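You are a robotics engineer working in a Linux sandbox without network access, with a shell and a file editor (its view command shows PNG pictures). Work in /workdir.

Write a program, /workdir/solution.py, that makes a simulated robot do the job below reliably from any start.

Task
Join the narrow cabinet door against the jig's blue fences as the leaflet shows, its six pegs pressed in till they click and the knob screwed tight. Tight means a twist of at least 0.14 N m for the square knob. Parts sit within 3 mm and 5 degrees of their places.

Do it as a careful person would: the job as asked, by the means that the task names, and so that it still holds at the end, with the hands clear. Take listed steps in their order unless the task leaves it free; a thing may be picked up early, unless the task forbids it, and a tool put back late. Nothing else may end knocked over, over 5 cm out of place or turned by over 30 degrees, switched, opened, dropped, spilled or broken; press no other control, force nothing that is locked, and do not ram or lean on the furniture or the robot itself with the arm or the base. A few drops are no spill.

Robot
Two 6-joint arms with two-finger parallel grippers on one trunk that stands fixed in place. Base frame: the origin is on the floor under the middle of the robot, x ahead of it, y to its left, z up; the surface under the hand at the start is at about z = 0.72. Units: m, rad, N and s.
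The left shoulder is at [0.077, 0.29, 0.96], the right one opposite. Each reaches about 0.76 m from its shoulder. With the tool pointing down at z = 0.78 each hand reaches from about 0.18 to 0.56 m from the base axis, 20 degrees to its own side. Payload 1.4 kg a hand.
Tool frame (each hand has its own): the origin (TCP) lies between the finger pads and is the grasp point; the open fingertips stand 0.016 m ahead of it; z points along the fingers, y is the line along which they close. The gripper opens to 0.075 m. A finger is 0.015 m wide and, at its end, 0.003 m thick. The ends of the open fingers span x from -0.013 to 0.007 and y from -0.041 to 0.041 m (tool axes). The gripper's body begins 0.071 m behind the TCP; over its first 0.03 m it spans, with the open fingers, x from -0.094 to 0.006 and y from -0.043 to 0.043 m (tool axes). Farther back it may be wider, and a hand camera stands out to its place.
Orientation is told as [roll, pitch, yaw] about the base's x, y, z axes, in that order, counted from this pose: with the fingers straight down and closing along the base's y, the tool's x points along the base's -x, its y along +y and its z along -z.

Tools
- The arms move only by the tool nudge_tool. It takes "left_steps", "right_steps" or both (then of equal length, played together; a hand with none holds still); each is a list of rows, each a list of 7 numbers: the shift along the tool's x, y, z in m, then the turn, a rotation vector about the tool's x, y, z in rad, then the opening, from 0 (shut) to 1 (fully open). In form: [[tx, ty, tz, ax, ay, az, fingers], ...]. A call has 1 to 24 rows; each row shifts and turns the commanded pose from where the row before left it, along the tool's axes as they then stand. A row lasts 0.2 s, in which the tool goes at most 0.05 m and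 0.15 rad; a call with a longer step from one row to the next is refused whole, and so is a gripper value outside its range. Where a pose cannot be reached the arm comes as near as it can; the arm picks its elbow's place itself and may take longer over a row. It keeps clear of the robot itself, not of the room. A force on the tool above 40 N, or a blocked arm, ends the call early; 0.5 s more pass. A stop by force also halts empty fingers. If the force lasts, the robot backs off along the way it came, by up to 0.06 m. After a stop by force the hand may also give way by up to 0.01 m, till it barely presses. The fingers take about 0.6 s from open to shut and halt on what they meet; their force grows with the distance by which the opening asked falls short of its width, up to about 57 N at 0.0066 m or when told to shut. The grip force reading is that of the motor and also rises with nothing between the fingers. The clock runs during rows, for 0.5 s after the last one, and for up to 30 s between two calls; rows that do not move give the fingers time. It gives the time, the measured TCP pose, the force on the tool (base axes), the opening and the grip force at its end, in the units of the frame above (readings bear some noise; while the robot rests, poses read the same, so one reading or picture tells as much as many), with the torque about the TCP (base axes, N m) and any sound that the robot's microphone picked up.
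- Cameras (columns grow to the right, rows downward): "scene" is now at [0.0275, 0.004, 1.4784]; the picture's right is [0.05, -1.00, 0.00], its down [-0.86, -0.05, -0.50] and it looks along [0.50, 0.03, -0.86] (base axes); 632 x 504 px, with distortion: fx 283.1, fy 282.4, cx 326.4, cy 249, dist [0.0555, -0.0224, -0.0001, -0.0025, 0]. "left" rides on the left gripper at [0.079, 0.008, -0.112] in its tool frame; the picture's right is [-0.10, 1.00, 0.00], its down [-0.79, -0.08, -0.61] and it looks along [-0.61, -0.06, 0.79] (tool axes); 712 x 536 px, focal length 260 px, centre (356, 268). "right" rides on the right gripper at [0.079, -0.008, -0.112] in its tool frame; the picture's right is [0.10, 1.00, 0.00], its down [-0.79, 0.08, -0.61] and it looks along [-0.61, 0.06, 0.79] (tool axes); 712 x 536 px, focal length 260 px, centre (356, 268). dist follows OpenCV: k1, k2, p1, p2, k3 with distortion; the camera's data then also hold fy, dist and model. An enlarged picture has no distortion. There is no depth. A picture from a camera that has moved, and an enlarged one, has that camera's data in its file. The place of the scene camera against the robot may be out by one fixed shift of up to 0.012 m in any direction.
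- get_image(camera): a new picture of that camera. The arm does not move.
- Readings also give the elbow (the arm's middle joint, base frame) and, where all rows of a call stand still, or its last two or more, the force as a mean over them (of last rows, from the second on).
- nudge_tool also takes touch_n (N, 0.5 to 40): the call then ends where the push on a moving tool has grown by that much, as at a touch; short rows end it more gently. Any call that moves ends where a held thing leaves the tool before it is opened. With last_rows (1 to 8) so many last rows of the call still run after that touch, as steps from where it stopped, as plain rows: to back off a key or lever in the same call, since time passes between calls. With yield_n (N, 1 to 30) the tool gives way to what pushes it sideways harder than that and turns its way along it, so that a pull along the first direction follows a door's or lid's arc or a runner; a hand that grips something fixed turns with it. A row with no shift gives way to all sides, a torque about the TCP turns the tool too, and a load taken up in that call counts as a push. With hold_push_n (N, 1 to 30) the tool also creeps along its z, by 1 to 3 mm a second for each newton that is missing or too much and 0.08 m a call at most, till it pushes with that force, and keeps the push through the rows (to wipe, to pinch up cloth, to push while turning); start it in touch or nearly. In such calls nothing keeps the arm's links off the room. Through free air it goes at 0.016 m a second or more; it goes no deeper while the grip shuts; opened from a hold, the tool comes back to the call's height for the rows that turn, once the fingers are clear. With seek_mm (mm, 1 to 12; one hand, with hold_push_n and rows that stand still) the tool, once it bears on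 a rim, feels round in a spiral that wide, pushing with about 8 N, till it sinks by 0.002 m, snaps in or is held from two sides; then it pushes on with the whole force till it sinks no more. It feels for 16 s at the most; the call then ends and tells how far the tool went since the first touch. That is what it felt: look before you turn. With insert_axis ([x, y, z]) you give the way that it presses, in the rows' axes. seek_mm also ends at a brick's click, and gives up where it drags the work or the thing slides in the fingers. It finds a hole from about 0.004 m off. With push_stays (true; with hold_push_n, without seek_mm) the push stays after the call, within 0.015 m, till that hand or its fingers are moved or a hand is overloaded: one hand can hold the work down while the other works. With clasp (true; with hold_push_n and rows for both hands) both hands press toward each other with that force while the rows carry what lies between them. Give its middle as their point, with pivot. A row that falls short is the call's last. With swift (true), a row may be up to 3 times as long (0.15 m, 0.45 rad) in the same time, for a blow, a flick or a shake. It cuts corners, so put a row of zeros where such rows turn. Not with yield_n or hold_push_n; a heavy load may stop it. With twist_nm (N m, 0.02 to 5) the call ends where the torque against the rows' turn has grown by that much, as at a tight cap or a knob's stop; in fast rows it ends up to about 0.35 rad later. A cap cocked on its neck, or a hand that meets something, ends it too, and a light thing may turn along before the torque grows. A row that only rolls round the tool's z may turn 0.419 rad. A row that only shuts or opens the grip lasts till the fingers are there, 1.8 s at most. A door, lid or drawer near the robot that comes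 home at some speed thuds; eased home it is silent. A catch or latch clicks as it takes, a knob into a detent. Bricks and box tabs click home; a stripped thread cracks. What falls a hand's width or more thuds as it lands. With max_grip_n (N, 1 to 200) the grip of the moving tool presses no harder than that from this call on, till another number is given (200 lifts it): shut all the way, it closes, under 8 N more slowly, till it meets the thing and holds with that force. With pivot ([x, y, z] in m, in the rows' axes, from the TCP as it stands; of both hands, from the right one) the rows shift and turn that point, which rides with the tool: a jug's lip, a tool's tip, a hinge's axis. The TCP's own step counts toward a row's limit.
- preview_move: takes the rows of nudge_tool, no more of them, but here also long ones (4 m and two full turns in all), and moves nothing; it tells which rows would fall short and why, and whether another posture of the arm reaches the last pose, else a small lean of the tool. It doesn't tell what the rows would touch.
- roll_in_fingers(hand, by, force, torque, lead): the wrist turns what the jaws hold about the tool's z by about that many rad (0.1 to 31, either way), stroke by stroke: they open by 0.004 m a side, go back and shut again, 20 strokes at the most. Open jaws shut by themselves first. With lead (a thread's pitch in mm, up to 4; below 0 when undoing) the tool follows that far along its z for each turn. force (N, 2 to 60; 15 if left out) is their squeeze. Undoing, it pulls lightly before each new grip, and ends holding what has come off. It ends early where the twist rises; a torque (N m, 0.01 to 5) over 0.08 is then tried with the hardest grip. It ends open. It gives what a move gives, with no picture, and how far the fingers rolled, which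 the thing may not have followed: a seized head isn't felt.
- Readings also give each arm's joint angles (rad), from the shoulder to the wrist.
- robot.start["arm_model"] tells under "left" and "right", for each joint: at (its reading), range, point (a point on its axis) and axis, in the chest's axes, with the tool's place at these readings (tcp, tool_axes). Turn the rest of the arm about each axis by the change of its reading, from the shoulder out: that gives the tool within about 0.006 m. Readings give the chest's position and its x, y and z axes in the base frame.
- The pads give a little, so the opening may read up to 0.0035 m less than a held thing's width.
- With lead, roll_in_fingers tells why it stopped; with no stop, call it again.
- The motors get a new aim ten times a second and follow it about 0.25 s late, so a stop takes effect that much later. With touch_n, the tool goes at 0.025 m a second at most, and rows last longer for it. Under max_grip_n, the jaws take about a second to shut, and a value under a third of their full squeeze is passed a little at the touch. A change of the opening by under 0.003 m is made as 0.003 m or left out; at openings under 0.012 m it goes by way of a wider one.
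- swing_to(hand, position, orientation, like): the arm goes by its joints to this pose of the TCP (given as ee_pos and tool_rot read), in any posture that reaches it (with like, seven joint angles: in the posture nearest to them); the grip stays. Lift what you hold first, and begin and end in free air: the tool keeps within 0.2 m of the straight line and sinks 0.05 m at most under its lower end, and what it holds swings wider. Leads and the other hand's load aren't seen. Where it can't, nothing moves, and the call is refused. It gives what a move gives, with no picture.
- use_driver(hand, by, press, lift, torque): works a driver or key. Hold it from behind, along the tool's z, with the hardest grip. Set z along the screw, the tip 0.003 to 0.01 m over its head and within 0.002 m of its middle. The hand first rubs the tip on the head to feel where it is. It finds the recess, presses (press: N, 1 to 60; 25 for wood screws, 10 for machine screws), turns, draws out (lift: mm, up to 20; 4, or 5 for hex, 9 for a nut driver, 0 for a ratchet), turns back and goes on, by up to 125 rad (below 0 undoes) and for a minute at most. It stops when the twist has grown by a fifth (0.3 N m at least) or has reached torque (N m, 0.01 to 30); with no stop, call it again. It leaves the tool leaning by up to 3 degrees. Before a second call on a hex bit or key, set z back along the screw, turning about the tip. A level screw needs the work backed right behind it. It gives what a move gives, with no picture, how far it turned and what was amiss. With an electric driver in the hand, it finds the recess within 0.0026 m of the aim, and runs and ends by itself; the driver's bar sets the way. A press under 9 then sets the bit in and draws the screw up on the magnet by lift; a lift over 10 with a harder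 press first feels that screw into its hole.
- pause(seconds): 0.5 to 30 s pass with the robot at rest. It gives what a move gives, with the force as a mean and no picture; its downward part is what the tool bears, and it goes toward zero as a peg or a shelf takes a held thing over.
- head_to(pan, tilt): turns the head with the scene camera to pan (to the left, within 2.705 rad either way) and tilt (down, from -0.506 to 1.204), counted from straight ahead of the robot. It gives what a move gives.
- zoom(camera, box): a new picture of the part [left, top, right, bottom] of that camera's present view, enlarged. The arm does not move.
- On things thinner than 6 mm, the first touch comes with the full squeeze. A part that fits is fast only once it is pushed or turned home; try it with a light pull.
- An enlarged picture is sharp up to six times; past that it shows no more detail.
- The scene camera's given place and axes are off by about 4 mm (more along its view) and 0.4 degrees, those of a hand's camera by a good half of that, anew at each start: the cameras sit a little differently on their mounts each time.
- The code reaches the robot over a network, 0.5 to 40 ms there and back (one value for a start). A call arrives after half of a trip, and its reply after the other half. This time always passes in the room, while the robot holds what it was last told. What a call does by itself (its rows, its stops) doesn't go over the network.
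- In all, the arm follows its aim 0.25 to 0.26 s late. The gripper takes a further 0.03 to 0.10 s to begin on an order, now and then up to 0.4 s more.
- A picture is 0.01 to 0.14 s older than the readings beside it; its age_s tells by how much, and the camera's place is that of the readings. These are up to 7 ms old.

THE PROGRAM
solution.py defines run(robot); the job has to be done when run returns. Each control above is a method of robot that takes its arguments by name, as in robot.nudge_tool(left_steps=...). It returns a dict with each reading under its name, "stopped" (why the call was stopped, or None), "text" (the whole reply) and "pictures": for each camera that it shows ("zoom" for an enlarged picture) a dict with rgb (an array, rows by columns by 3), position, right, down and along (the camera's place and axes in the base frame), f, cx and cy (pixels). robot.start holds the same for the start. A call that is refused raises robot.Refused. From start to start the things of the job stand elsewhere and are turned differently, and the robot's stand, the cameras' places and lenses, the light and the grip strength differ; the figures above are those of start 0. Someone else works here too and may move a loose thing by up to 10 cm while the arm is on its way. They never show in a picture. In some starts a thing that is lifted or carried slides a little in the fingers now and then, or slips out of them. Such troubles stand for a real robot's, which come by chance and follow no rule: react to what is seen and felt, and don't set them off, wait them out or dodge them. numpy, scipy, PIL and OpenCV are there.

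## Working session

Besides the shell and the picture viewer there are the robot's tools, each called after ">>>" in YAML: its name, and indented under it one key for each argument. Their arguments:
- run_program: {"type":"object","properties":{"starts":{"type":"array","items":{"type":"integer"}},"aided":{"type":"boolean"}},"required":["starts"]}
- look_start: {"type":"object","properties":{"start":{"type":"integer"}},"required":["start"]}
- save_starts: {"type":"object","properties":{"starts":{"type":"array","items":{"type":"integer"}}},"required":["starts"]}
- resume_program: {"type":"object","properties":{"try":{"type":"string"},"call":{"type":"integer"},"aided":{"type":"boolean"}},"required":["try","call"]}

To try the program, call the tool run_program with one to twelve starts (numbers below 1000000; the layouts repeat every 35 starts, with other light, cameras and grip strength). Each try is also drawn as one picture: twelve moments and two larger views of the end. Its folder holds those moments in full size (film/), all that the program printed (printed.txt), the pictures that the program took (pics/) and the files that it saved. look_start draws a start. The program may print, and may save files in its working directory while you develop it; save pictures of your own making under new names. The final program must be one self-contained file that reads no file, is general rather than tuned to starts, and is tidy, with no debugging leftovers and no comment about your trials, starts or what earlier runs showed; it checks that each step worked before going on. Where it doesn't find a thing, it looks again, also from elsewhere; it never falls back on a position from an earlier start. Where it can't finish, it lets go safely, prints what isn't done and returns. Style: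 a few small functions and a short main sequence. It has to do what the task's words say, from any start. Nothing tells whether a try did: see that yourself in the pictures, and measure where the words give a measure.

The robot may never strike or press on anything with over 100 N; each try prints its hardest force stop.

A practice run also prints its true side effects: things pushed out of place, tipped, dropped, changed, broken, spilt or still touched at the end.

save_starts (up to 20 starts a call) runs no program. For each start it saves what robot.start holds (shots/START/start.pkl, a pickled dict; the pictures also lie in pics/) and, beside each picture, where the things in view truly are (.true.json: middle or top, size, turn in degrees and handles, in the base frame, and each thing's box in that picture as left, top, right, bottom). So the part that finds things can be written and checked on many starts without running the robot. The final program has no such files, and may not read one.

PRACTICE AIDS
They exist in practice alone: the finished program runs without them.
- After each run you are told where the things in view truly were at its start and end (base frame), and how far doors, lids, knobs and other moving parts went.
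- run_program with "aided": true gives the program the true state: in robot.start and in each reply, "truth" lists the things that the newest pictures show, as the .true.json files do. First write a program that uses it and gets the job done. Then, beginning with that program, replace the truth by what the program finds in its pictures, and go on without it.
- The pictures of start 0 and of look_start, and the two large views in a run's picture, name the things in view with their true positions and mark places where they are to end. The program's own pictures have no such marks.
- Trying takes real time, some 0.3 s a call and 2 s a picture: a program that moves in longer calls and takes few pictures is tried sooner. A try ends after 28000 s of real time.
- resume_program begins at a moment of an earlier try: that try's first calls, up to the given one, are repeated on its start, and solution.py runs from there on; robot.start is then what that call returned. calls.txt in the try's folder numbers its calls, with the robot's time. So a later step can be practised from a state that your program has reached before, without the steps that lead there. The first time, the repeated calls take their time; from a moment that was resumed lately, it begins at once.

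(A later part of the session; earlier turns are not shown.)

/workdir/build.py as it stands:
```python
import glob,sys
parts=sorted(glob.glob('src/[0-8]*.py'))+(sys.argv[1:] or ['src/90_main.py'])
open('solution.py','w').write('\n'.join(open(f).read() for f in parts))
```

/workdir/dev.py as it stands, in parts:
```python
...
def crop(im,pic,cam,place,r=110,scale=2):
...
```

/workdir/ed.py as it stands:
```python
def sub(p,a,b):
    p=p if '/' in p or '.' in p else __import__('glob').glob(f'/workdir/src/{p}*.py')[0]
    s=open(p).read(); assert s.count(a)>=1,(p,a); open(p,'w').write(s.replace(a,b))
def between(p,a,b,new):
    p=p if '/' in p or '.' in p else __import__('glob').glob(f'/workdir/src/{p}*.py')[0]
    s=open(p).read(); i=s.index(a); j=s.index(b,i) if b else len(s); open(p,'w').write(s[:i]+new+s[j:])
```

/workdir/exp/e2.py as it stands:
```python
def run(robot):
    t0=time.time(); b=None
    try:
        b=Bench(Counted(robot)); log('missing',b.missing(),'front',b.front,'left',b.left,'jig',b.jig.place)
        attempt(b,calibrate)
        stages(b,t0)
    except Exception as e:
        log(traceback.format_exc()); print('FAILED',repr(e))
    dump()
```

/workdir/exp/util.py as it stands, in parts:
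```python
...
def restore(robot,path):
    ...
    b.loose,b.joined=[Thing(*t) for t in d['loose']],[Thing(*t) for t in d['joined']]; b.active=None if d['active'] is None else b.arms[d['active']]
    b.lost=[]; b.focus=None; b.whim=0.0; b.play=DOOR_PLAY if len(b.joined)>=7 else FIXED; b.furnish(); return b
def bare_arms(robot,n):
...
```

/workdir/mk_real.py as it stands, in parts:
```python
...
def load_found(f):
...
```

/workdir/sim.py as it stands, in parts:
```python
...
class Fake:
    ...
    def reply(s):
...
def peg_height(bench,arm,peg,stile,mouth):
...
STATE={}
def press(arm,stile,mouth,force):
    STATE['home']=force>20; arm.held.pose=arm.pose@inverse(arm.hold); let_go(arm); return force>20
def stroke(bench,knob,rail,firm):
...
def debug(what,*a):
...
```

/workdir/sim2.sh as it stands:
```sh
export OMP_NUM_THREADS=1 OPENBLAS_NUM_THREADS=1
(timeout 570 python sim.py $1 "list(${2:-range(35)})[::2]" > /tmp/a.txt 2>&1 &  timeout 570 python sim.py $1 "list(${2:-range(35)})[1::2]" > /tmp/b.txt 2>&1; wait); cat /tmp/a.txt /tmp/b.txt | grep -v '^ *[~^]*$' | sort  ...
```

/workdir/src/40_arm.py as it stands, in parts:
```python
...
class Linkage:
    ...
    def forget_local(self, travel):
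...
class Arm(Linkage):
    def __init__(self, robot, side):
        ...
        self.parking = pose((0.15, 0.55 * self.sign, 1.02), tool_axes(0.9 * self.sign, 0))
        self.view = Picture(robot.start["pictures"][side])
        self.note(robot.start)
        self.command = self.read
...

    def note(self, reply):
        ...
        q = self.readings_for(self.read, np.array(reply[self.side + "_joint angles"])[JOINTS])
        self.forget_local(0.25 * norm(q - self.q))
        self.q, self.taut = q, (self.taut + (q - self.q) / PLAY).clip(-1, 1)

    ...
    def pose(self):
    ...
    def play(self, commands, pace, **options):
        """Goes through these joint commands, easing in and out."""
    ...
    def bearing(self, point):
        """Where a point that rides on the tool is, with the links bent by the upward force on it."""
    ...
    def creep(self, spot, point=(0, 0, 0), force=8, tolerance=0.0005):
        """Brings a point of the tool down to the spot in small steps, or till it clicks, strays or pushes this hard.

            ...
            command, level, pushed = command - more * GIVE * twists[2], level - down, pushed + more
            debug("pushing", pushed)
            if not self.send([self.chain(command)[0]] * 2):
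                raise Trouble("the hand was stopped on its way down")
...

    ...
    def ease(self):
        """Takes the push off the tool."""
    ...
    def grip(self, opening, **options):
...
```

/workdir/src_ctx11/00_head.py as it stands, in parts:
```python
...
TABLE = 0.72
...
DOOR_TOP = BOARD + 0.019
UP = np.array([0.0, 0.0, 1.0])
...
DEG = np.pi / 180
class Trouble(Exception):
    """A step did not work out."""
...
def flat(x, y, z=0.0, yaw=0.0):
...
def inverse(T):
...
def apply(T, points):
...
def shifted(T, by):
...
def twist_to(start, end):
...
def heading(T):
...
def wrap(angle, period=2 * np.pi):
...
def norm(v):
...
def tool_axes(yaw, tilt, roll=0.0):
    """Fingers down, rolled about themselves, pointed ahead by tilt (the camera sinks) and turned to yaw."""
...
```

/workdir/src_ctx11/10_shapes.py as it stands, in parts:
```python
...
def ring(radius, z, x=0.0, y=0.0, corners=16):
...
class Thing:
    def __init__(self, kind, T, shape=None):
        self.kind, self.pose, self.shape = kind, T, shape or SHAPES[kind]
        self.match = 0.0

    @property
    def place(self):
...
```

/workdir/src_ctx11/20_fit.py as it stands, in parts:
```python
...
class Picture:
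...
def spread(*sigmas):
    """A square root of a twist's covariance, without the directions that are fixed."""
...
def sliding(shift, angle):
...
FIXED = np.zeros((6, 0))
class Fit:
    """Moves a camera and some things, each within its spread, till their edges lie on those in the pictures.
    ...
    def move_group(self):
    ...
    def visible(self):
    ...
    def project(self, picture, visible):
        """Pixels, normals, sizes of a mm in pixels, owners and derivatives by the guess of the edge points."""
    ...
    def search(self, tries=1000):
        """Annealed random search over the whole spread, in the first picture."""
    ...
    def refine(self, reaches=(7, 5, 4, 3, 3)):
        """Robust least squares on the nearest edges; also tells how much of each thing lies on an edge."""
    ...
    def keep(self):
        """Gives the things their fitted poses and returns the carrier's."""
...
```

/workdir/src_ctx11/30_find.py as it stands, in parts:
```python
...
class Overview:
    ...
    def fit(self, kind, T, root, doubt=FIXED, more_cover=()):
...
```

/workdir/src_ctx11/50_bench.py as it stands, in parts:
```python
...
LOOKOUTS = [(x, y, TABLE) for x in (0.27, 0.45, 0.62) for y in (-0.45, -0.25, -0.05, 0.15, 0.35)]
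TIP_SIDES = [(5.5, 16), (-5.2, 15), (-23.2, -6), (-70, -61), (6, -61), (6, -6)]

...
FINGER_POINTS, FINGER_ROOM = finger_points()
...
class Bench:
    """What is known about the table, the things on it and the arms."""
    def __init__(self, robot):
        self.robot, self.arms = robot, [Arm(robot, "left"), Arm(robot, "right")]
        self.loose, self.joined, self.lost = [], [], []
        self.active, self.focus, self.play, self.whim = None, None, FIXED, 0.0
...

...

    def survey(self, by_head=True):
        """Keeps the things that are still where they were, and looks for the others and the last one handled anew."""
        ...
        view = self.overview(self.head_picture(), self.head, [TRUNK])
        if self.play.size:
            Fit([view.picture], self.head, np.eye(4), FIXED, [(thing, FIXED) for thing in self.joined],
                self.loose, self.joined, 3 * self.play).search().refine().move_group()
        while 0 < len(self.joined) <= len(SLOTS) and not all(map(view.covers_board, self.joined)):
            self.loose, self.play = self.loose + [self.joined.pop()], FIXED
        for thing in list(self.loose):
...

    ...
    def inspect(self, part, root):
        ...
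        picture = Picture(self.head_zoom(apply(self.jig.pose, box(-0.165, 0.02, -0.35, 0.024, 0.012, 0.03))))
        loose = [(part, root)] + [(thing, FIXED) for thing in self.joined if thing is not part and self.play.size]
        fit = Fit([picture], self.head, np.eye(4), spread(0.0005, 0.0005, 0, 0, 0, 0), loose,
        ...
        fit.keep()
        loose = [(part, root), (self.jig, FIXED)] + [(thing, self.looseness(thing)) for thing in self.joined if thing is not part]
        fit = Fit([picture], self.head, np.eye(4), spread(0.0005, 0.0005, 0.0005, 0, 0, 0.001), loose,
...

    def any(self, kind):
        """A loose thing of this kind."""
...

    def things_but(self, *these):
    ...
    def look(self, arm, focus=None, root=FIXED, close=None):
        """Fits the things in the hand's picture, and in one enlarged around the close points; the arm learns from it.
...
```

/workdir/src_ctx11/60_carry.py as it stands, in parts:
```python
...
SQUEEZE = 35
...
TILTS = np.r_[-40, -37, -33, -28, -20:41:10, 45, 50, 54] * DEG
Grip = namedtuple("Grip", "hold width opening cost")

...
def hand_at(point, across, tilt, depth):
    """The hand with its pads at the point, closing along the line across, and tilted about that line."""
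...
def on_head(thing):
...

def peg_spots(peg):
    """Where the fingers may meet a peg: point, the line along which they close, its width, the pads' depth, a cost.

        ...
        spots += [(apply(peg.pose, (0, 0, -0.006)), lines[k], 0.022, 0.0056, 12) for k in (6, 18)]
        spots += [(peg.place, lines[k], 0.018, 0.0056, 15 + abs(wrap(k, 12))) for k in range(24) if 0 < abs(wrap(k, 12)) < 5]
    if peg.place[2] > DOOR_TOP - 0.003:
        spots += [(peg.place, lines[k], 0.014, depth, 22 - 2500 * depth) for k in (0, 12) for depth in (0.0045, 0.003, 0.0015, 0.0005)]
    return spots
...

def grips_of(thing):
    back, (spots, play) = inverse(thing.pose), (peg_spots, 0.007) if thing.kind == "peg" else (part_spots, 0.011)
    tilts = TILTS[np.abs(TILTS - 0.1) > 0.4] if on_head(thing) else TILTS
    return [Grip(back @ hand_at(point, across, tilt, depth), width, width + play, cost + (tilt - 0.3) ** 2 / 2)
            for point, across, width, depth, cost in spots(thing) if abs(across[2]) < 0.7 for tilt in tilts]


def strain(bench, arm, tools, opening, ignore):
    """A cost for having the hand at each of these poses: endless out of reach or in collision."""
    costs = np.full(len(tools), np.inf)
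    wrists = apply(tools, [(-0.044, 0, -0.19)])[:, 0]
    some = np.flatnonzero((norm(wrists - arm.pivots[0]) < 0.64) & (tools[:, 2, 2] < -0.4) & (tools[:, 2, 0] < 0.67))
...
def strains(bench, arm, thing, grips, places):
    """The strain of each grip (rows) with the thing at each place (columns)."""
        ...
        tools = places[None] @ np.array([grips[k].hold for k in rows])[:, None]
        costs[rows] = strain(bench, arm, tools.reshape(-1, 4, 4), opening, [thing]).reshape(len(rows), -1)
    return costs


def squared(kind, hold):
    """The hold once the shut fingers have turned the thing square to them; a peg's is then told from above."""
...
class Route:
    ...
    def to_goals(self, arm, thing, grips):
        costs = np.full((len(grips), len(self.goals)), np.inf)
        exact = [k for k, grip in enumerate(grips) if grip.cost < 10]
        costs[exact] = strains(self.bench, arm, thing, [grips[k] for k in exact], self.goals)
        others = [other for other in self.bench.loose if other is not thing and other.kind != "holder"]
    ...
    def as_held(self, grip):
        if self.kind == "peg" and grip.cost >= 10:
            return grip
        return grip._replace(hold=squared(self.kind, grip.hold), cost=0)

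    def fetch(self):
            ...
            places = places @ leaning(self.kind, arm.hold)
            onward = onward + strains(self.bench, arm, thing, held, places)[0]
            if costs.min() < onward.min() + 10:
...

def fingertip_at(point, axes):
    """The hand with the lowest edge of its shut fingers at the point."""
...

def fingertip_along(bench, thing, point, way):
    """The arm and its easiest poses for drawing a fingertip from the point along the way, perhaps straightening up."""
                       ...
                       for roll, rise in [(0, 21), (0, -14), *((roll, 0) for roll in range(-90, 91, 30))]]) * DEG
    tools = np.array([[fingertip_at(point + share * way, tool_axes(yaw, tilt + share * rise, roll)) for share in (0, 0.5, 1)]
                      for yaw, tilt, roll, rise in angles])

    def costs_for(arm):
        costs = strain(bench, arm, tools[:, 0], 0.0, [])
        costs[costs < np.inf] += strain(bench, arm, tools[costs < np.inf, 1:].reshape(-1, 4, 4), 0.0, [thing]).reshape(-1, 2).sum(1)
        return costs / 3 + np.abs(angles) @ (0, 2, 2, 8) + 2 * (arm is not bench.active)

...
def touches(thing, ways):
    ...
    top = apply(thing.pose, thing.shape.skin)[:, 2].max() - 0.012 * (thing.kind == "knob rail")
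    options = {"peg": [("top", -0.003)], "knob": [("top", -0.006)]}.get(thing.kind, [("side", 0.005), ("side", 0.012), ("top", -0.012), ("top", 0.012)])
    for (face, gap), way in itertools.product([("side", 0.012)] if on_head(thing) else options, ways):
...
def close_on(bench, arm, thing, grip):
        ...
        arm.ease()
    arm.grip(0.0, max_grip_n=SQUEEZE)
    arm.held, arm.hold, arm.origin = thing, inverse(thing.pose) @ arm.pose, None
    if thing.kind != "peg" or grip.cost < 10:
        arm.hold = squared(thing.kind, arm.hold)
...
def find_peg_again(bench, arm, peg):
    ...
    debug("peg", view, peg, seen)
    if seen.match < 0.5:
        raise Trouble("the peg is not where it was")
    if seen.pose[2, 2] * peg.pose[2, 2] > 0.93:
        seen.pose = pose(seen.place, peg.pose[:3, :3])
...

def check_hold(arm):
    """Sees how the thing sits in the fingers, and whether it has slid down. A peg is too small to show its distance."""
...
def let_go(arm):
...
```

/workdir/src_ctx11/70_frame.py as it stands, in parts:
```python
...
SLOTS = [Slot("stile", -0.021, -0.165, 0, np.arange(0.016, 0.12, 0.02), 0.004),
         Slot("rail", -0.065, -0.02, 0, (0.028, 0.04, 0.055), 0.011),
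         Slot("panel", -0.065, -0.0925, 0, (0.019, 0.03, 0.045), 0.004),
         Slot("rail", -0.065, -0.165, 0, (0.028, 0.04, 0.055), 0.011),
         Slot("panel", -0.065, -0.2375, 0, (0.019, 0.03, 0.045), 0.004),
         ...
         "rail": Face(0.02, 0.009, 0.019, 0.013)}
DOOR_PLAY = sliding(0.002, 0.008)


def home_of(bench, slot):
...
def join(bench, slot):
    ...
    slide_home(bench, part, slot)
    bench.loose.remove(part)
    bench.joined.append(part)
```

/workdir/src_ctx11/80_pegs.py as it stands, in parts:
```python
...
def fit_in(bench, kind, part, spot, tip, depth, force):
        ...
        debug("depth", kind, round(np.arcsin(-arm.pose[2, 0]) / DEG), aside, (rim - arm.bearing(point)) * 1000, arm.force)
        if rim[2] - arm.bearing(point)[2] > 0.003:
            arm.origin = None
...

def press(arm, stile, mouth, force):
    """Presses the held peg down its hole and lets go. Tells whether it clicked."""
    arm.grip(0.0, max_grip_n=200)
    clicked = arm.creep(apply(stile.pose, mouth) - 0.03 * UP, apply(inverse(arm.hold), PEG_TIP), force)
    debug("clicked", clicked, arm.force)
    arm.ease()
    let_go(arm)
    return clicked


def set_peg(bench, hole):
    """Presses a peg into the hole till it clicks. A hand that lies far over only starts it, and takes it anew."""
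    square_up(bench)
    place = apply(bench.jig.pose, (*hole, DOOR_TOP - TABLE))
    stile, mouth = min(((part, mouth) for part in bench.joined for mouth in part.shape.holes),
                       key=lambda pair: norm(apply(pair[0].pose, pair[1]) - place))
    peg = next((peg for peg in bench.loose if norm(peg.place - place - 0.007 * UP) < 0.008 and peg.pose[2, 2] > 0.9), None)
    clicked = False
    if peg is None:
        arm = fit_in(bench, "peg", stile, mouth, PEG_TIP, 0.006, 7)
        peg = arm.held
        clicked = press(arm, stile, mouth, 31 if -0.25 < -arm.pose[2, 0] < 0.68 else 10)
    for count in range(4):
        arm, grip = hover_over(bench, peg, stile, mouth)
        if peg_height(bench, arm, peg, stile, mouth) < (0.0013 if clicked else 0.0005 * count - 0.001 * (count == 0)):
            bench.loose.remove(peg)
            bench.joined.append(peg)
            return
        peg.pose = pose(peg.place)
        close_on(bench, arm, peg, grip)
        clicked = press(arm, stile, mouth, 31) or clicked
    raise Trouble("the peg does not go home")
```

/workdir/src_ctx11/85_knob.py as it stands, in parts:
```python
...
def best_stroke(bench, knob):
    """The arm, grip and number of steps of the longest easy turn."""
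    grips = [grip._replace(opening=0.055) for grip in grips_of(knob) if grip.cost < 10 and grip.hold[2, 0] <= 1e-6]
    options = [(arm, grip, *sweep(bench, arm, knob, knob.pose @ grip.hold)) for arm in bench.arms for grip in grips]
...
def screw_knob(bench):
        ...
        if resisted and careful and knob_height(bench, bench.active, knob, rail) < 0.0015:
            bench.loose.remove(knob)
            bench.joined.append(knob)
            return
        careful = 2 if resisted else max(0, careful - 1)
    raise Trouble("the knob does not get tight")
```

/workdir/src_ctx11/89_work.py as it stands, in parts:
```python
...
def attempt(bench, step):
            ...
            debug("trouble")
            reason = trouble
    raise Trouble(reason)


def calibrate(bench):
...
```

```bash
cd /workdir && python - <<'E'
exec(open('ed.py').read())
sub('40','''            debug("pushing", pushed)\n''','')
sub('40','''        self.view = Picture(robot.start["pictures"][side])
''','''        self.view, self.clicked = Picture(robot.start["pictures"][side]), False
''')
sub('40','''        self.forget_local(0.25 * norm(q - self.q))
''','''        self.clicked |= "snap" in reply["text"]
        self.forget_local(0.25 * norm(q - self.q))
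''')
# Thing.home
sub('10','''        self.match = 0.0

    @property''','''        self.match, self.home = 0.0, None

    @property''')
# bench
sub('50','self.loose, self.joined, self.lost = [], [], []','self.loose, self.joined, self.lost, self.mishaps = [], [], [], []')
sub('50','''            Fit([view.picture], self.head, np.eye(4), FIXED, [(thing, FIXED) for thing in self.joined],
                self.loose, self.joined, 3 * self.play).search().refine().move_group()
''','''            self.find_door(view.picture)
''')
sub('50','''    def survey(self, by_head=True):''','''    def find_door(self, picture):
        """Finds the closed frame as one piece, from its place at the fences outward, and then its front stile alone."""
        for thing in self.joined:
            thing.pose = thing.home
        for things, scales in ((self.joined, (2, 8, 20)), ([self.joined[len(SLOTS) - 1]], (1, 4))):
            fits = [Fit([picture], self.head, np.eye(4), FIXED, [(thing, FIXED) for thing in things], self.things_but(*things),
                        things, scale * DOOR_PLAY).search().refine() for scale in scales]
            fits[np.argmax([fit.overall - 0.003 * scale for fit, scale in zip(fits, scales)])].move_group()

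    def survey(self, by_head=True):''')
between('50','''        loose = [(part, root)] + [(thing, FIXED) for thing in self.joined if thing is not part and self.play.size]''','''        loose = [(part, root), (self.jig, FIXED)]''','''        if self.play.size:
            self.find_door(picture)
        else:
            Fit([picture], self.head, np.eye(4), spread(0.0005, 0.0005, 0, 0, 0, 0), [(part, root)], self.things_but(part)).search().keep()
''')
sub('50','''    def any(self, kind):''','''    def fasten(self, thing, home):
        """Notes that the thing is now a part of the door."""
        self.loose, self.mishaps, thing.home = [other for other in self.loose if other is not thing], [], home
        self.joined.append(thing)
        for arm in self.arms:
            arm.clicked = False

    def wariness(self, arm, tools):
        """A cost for poses of the hand like those in which this step has gone wrong."""
        twists = [twist_to(T, tools) for other, T in self.mishaps if other is arm]
        return sum(8 * np.exp(-(norm(twist[..., :2]) / 0.05) ** 2 - (norm(twist[..., 3:]) / 0.3) ** 2) for twist in twists)

    def any(self, kind):''')
# carry
sub('60','Grip = namedtuple("Grip", "hold width opening cost")','Grip = namedtuple("Grip", "hold width opening cost square")')
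between('60','def grips_of(thing):','def strain(','''def grips_of(thing):
    """All grips of the thing. Those that close square on it give a hold that is known well enough for joining it."""
    back, (spots, play) = inverse(thing.pose), (peg_spots, 0.007) if thing.kind == "peg" else (part_spots, 0.011)
    tilts = TILTS[np.abs(TILTS - 0.1) > 0.4] if on_head(thing) else TILTS
    wary = 6 if thing.kind != "peg" else 30 * lies_on_door(thing)
    return [Grip(back @ hand_at(point, across, tilt, depth), width, width + play,
                 cost + (tilt - 0.3) ** 2 / 2 + wary * max(0, abs(tilt) - 0.6), cost < 10)
            for point, across, width, depth, cost in spots(thing) if abs(across[2]) < 0.7 for tilt in tilts]


''')
sub('60','''def peg_spots(peg):''','''def lies_on_door(peg):
    return peg.place[2] > DOOR_TOP - 0.003 and abs(peg.pose[2, 2]) <= 0.93


def peg_spots(peg):''')
sub('60','    if peg.place[2] > DOOR_TOP - 0.003:\n        spots +=','    if lies_on_door(peg):\n        spots +=')
sub('60','15 + abs(wrap(k, 12))) for k','14 + wrap(k, 12) ** 2) for k')
sub('60','''        costs[rows] = strain(bench, arm, tools.reshape(-1, 4, 4), opening, [thing]).reshape(len(rows), -1)
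''','''        costs[rows] = strain(bench, arm, tools.reshape(-1, 4, 4), opening, [thing]).reshape(len(rows), -1)
        costs[rows] += bench.wariness(arm, tools)
''')
sub('60','''        exact = [k for k, grip in enumerate(grips) if grip.cost < 10]
        costs[exact] = strains(self.bench, arm, thing, [grips[k] for k in exact], self.goals)''','''        square = [k for k, grip in enumerate(grips) if grip.square]
        costs[square] = strains(self.bench, arm, thing, [grips[k] for k in square], self.goals)''')
sub('60','''        if self.kind == "peg" and grip.cost >= 10:
            return grip
        return grip._replace(hold=squared(self.kind, grip.hold), cost=0)''','''        if self.kind == "peg" and not grip.square:
            return grip
        return grip._replace(hold=squared(self.kind, grip.hold), square=True)''')
sub('60','if thing.kind != "peg" or grip.cost < 10:','if thing.kind != "peg" or grip.square:')
sub('85','if grip.cost < 10 and grip','if grip.square and grip')
sub('60','''onward = onward + strains(self.bench, arm, thing, held, places)[0]''','''onward = onward + strains(self.bench, arm, thing, held, shifted(places, 0.002 * UP))[0]''')
sub('60','''        return costs / 3 + np.abs(angles) @ (0, 2, 2, 8) + 2 * (arm is not bench.active)''','''        return costs / 3 + np.abs(angles) @ (0, 2, 2, 8) + 2 * (arm is not bench.active) + bench.wariness(arm, tools[:, 0])''')
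sub('60','''    arm.grip(0.0, max_grip_n=SQUEEZE)
''','''    if not grip.square:
        arm.grip(0.0, max_grip_n=5)
    arm.grip(0.0, max_grip_n=SQUEEZE)
''')
sub('60','''    if seen.match < 0.5:
        raise Trouble("the peg is not where it was")
''','''    if seen.match < 0.5:
        return find_outline(bench, arm, peg)
''')
sub('60','''def check_hold(arm):''','''def find_outline(bench, arm, peg):
    """Against the light a peg has no colour, but its outline shows."""
    close = peg.place + ring(0.02, 0)
    if bench.look(arm, peg, sliding(0.003, 0.25 * (abs(peg.pose[2, 2]) < 0.93)), close) < 0.65:
        raise Trouble("the peg is not where it was")


def check_hold(arm):''')
sub('60','''{"peg": [("top", -0.003)], "knob"''','''{"peg": [("side", 0.006), ("side", 0.014), ("side", 0.022), ("top", -0.003)], "knob"''')
# frame
sub('70','''    bench.loose.remove(part)
    bench.joined.append(part)''','''    bench.fasten(part, home)''')
sub('70','DOOR_PLAY = sliding(0.002, 0.008)\n','')
sub('50','TIP_SIDES = [','DOOR_PLAY = sliding(0.002, 0.008)\nTIP_SIDES = [')
# pegs
between('80','def press(arm',None,'''def press(arm, stile, mouth, force):
    """Presses the held peg down its hole and lets go."""
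    if not arm.clicked:
        arm.grip(0.0, max_grip_n=200)
        arm.creep(apply(stile.pose, mouth) - 0.03 * UP, apply(inverse(arm.hold), PEG_TIP), force)
    debug("clicked", arm.clicked, arm.force)
    arm.ease()
    let_go(arm)


def set_peg(bench, hole):
    """Presses a peg into the hole till it clicks. A hand that lies far over only starts it, and takes it anew."""
    square_up(bench)
    seat = bench.jig.pose @ flat(*hole, DOOR_TOP - TABLE + 0.005)
    stile, mouth = min(((part, mouth) for part in bench.joined for mouth in part.shape.holes),
                       key=lambda pair: norm(apply(pair[0].pose, pair[1]) - seat[:3, 3]))
    peg = next((peg for peg in bench.loose if norm(peg.place - seat[:3, 3]) < 0.009 and peg.pose[2, 2] > 0.9), None)
    for count in range(6):
        if any(arm.clicked for arm in bench.arms):
            break
        if peg is None:
            arm = fit_in(bench, "peg", stile, mouth, PEG_TIP, 0.006, 7)
            peg, force = arm.held, 31 if -0.25 < -arm.pose[2, 0] < 0.68 else 10
        else:
            (arm, grip), force = hover_over(bench, peg, stile, mouth), 31
            if peg_height(bench, arm, peg, stile, mouth) < 0.0005 and count > 3:
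                break
            peg.pose = pose(peg.place)
            close_on(bench, arm, peg, grip)
        press(arm, stile, mouth, force)
    else:
        raise Trouble("the peg does not go home")
    peg = peg or Thing("peg", seat)
    peg.pose = pose(apply(stile.pose, mouth) + 0.005 * UP)
    bench.fasten(peg, seat)
''')
sub('80','        if rim[2] - arm.bearing(point)[2] > 0.003:','        if rim[2] - arm.bearing(point)[2] > 0.003 or arm.clicked:')
sub('85','''            bench.loose.remove(knob)
            bench.joined.append(knob)
            return
''','''            return bench.fasten(knob, flat(*apply(rail.home, STUD_FOOT), heading(knob.pose)))
''')
sub('89','''            reason = trouble
''','''            reason = trouble
            if bench.active:
                bench.mishaps.append((bench.active, bench.active.pose))
''')
sub('./exp/util.py','b.lost=[]; b.focus=None;','''b.lost=[]; b.mishaps=[]
    for t,h in zip(b.joined,[home_of(b,s) for s in SLOTS]+[b.jig.pose@flat(*h,DOOR_TOP-TABLE+.005) for h in HOLES]): t.home=h
    b.focus=None;''')
E
sed -n 60,110p sim.py
```

```text
def make(n):
    start=pickle.load(open(f'shots/{n}/start.pkl','rb')); r=Fake(start)
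    L=pickle.load(open('layouts.pkl','rb'))[n]
    b=Bench.__new__(Bench); b.robot=r; r.arms=b.arms=[Arm(r,'left'),Arm(r,'right')]; b.joined=[]; b.lost=[]; b.active=None; b.whim=0.; b.play=FIXED
    for a in b.arms: a.swing(a.parking)
    b.jig=Thing('jig',L['jig']); b.leaflet=Thing('leaflet',L['leaflet']); b.loose=[Thing(*t) for t in L['loose']]
    STATE['b']=b; b.front=min(apply(t.pose,t.shape.skin)[:,0].min() for t in b.things); b.left=L['left']; b.furnish(); return b
def trial(n,parts):
    b=make(n); t0=time.time(); NOTE.clear()
    try:
        if 'f' in parts:
            for a in b.arms: b.calibrate(a)
        for slot in SLOTS:
            if 'f' in parts: NOTE.append('|'); attempt(b,go_on)
            else:
                p=next(t for t in b.loose if t.kind==slot.kind); b.loose.remove(p); b.joined.append(p); p.pose=home_of(b,slot)
        for hole in HOLES if 'p' in parts else ():
            if any(t.kind=='peg' for t in b.loose): NOTE.append('|'); attempt(b,go_on)
        if 'k' in parts: NOTE.append('|'); attempt(b,screw_knob)
        res='ok'
    except Trouble as e: res='FAIL '+str(e)
    seen=[]
    for x in NOTE:
        if not (x.startswith('TROUBLE') and x in seen): seen.append(x)
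    print(n,res,f'{time.time()-t0:.0f}s',' '.join(seen),flush=True)
if __name__=='__main__':
    for n in eval(sys.argv[2]): trial(n,sys.argv[1])
```

```bash
cd /workdir && python - <<'E'
exec(open('ed.py').read())
sub('./sim.py','let_go(arm); return force>20','let_go(arm); arm.clicked=force>20')
sub('./sim.py','b.joined=[]; b.lost=[];','b.joined=[]; b.lost=[]; b.mishaps=[];')
sub('./sim.py','b.loose.remove(p); b.joined.append(p); p.pose=home_of(b,slot)','p.pose=home_of(b,slot); b.fasten(p,p.pose)')
E
cat > t_door.py <<'E'
from mk_real import *
ims=[]
for f in sys.argv[1:]:
    d,pic=load_found(f); b=Bench.__new__(Bench); b.arms=[]; b.head=d['camera']; b.jig=Thing('jig',d['jig'])
    b.joined=[Thing(*t) for t in d['joined']]; b.loose=[Thing(*t) for t in d['loose']]
    for t,h in zip(b.joined,[home_of(b,s) for s in SLOTS]+[b.jig.pose@flat(*h,DOOR_TOP-TABLE+.005) for h in HOLES]): t.home=h
    for rep in range(3):
        t0=time.time(); b.find_door(pic)
        print(f[5:],'%.1fs'%(time.time()-t0),[(np.array(offset(b,b.joined[k],SLOTS[k]))*(1000,1000,1/DEG)).round(1).tolist() for k in (0,6)])
    im=pic.rgb.copy(); F=Fit([pic],b.head,np.eye(4),FIXED,[(t,FIXED) for t in b.joined]); 
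    for w in F.project(pic,F.visible())[0]: cv2.circle(im,(int(w[0]*16),int(w[1]*16)),8,(255,0,0),-1,cv2.LINE_AA,4)
    ims.append(crop(im,pic,b.head,apply(b.jig.pose,(-.08,-.165,.02)),r=260,scale=1))
cv2.imwrite('tmp/a.png',np.hstack(ims)[...,::-1])
E
python t_door.py runs/047_start120/found131.pkl runs/047_start121/found110.pkl runs/047_start122/found147.pkl; ls runs/047_start121/; cat runs/047_start121/printed.txt | head
```

```text
047_start120/found131.pkl 1.1s [[-19.2, -0.7, -0.5], [-19.5, -0.3, -0.5]]
047_start120/found131.pkl 0.7s [[-19.2, -0.7, -0.5], [-19.5, -0.3, -0.5]]
047_start120/found131.pkl 0.7s [[-19.2, -0.7, -0.5], [-19.5, -0.3, -0.5]]
047_start121/found110.pkl 1.1s [[-55.3, -39.0, -8.4], [-54.9, -25.9, -8.4]]
047_start121/found110.pkl 0.7s [[-55.3, -39.0, -8.4], [-54.9, -25.9, -8.4]]
047_start121/found110.pkl 0.7s [[-55.3, -39.0, -8.4], [-54.9, -25.9, -8.4]]
047_start122/found147.pkl 1.0s [[-8.3, -18.6, 1.7], [-7.8, -21.6, 1.7]]
047_start122/found147.pkl 0.7s [[-8.3, -18.6, 1.7], [-7.8, -21.6, 1.7]]
047_start122/found147.pkl 0.7s [[-8.3, -18.6, 1.7], [-7.8, -21.6, 1.7]]
calls.txt
cp_7.pkl
film
film.png
found001.pkl
found110.pkl
found112.pkl
found115.pkl
found117.pkl
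found120.pkl
found122.pkl
found125.pkl
found127.pkl
log.txt
o001_found.jpg
o002_look.jpg
o003_look.jpg
o004_look.jpg
o005_look.jpg
o006_look.jpg
o007_look.jpg
o008_look.jpg
o009_look.jpg
o010_look.jpg
o011_hold.jpg
o012_hold.jpg
o013_look.jpg
o014_inspect.jpg
o015_look.jpg
o016_inspect.jpg
o017_look.jpg
o018_look.jpg
o019_inspect.jpg
o020_look.jpg
o021_hold.jpg
o022_hold.jpg
o023_look.jpg
o024_inspect.jpg
o025_look.jpg
o026_look.jpg
o027_inspect.jpg
o028_look.jpg
o029_inspect.jpg
o030_look.jpg
o031_hold.jpg
o032_hold.jpg
o033_look.jpg
o034_inspect.jpg
o035_look.jpg
o036_inspect.jpg
o037_look.jpg
o038_look.jpg
o039_inspect.jpg
o040_look.jpg
o041_hold.jpg
o042_hold.jpg
o043_look.jpg
o044_inspect.jpg
o045_look.jpg
o046_look.jpg
o047_inspect.jpg
o048_look.jpg
o049_inspect.jpg
o050_look.jpg
o051_hold.jpg
o052_hold.jpg
o053_look.jpg
o054_inspect.jpg
o055_look.jpg
o056_inspect.jpg
o057_look.jpg
o058_look.jpg
o059_inspect.jpg
o060_look.jpg
o061_hold.jpg
o062_hold.jpg
o063_look.jpg
o064_inspect.jpg
o065_look.jpg
o066_look.jpg
o067_inspect.jpg
o068_look.jpg
o069_inspect.jpg
o070_look.jpg
o071_hold.jpg
o072_hold.jpg
o073_look.jpg
o074_inspect.jpg
o075_look.jpg
o076_look.jpg
o077_inspect.jpg
o078_look.jpg
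o079_inspect.jpg
o080_inspect.jpg
o081_look.jpg
o082_peg.jpg
o083_look.jpg
o084_hold.jpg
o085_look.jpg
o086_hold.jpg
o087_look.jpg
o088_look.jpg
o089_inspect.jpg
o090_look.jpg
o091_peg.jpg
o092_look.jpg
o093_hold.jpg
o094_look.jpg
o095_hold.jpg
o096_look.jpg
o097_look.jpg
o098_inspect.jpg
o099_look.jpg
o100_peg.jpg
o101_look.jpg
o102_hold.jpg
o103_look.jpg
o104_hold.jpg
o105_look.jpg
o106_look.jpg
o107_look.jpg
o108_look.jpg
o109_look.jpg
o110_found.jpg
o111_inspect.jpg
o112_found.jpg
o113_inspect.jpg
o114_inspect.jpg
o115_found.jpg
o116_inspect.jpg
o117_found.jpg
o118_inspect.jpg
o119_inspect.jpg
o120_found.jpg
o121_inspect.jpg
o122_found.jpg
o123_inspect.jpg
o124_inspect.jpg
o125_found.jpg
o126_inspect.jpg
o127_found.jpg
o128_inspect.jpg
pics
printed.txt
rec.pkl
solution.py
FAILED Trouble(Trouble('the stile is not where it should be'))
```

View /workdir/tmp/a.png

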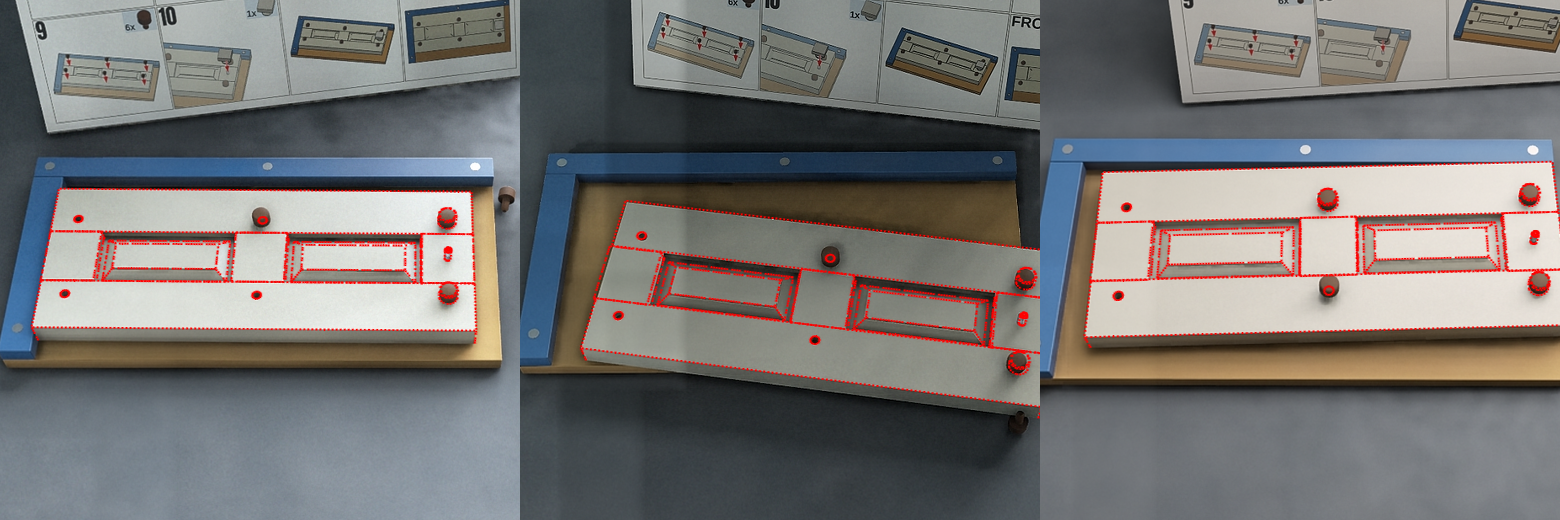

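```bash
cd /workdir && W=170 ./sim2.sh p "[3,6,10,11,13,15,16,18,26,23]"
```

```text
3 ok 35s | R20 >20 | R50 >-40 R20 | R30 L-33 >57 L20 | R30 L50 >-40 L20 | R40 L50 >-40 L20 | PUSH0 R10 R-28 >62 L20
6 ok 55s | R50 >-40 R30 | R20 L-28 >62 R20 | R30 L-33 >57 L30 | R30 L50 >-40 L20 | R20 L-28 >62 L20 | DRAG0 L54 >-36 L20
10 ok 24s | R20 >20 | R-28 >62 R20 | L54 >-36 L20 | R30 L50 >-40 L20 | R50 L50 >-40 L20 | PUSH52 R50 L50 >-40 L20
11 ok 39s | R20 >20 | R20 >20 | R0 R-33 >57 L20 | R-20 L54 >-36 L20 | R20 L50 >-40 L20 | PUSH0 R-10 L50 >-40 L20
13 ok 23s | R40 >40 | R45 >45 R20 | L50 >-40 L40 | R20 L-28 >62 L30 | R30 L-28 >62 L30 | PUSH30 R30 L50 >-40 L20
15 ok 33s | R40 >40 | R50 >-40 R20 | L54 >-36 L30 | R20 L-28 >62 L20 | R40 L-28 >62 L20 | PUSH30 R30 L50 >-40 L20
16 ok 26s | R20 >20 | R20 >20 | R40 >40 | R-28 >62 L20 | R20 L50 >-40 L20 | R30 LEAN118 L50 >-40 L20
18 ok 33s | R-28 >62 R40 | R50 >-40 R20 | R-28 >62 L30 | R30 L-28 >62 L20 | R45 L-28 >62 L20 | PUSH52 R45 L50 >-40 L20
23 ok 36s | R50 >-40 R20 | R-28 >62 R20 | R20 L-33 >57 L20 | R40 L50 >-40 L20 | R30 L-28 >62 L20 | R45 L50 >-40 L20
26 ok 53s | R30 >30 | R50 >-40 R20 | R20 L-33 >57 L40 | R20 L-28 >62 L30 | R40 L-28 >62 L30 | DRAG0 R30 L50 >-40 L20
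```

```bash
cd /workdir && python - <<'E'
exec(open('ed.py').read())
sub('60','''{"peg": [("side", 0.006), ("side", 0.014), ("side", 0.022), ("top", -0.003)], "knob"''','''{"peg": [("top", -0.003)], "knob"''')
between('60','def fingertip_at(','def fingertip_along','''def fingertip_at(point, axes, overlap):
    """The hand with the lowest edge of its shut fingers at the point; one that lies over reaches past it."""
    spots = np.vstack([FINGER_POINTS, FINGER_POINTS * (1, -1, 1)]) @ axes.T
    return pose(point - spots[spots[:, 2] < spots[:, 2].min() + 0.0003].mean(0) + overlap * axes[:, 2] * (1, 1, 0), axes)


''')
between('60','''    tools = np.array([[fingertip_at(''','''    def costs_for(arm):
        costs = strain(bench, arm, tools[:, 0]''','''    overlap = 0.006 * (thing.kind == "peg" and not on_head(thing))
    tools = np.array([[fingertip_at(point + share * way, tool_axes(yaw, tilt + share * rise, roll), overlap)
                       for share in (0, 0.5, 1)] for yaw, tilt, roll, rise in angles])

''')
sub('60','overlap * axes','past * axes'); sub('60','def fingertip_at(point, axes, overlap)','def fingertip_at(point, axes, past)')
sub('60','    overlap = 0.006','    past = 0.006'); sub('60','roll), overlap)','roll), past)')
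E
W=170 ./sim2.sh p "[3,6,10,11,13,15,18,26]"; python build.py exp/util.py exp/e2.py; rm -rf src_ctx12; cp -r src src_ctx12
```

```text
3 ok 45s | R20 >20 | R50 >-40 R20 | R30 L-33 >57 L20 | R30 L50 >-40 L20 | R40 L50 >-40 L20 | DRAG0 R10 R-28 >62 L20
6 ok 45s | R50 >-40 R30 | R20 L-28 >62 R20 | R30 L-33 >57 L30 | R30 L50 >-40 L20 | R20 L-28 >62 L20 | DRAG0 L54 >-36 L20
10 ok 31s | R20 >20 | R-28 >62 R20 | L54 >-36 L20 | R30 L50 >-40 L20 | R50 L50 >-40 L20 | DRAG52 R54 L50 >-40 L20
11 ok 51s | R20 >20 | R20 >20 | R0 R-33 >57 L20 | R-20 L54 >-36 L20 | R20 L50 >-40 L20 | PUSH0 R-10 L50 >-40 L20
13 ok 30s | R40 >40 | R45 >45 R20 | L50 >-40 L40 | R20 L-28 >62 L30 | R30 L-28 >62 L30 | PUSH30 R30 L50 >-40 L20
15 ok 31s | R40 >40 | R50 >-40 R20 | L54 >-36 L30 | R20 L-28 >62 L20 | R40 L-28 >62 L20 | DRAG30 R30 L50 >-40 L20
18 ok 30s | R-28 >62 R40 | R50 >-40 R20 | R-28 >62 L30 | R30 L-28 >62 L20 | R45 L-28 >62 L20 | DRAG60 DRAG60 DRAG52 DRAG52 R45 L-28 >62 L20
26 ok 40s | R30 >30 | R50 >-40 R20 | R20 L-33 >57 L40 | R20 L-28 >62 L30 | R40 L-28 >62 L30 | DRAG0 R30 L50 >-40 L20
```

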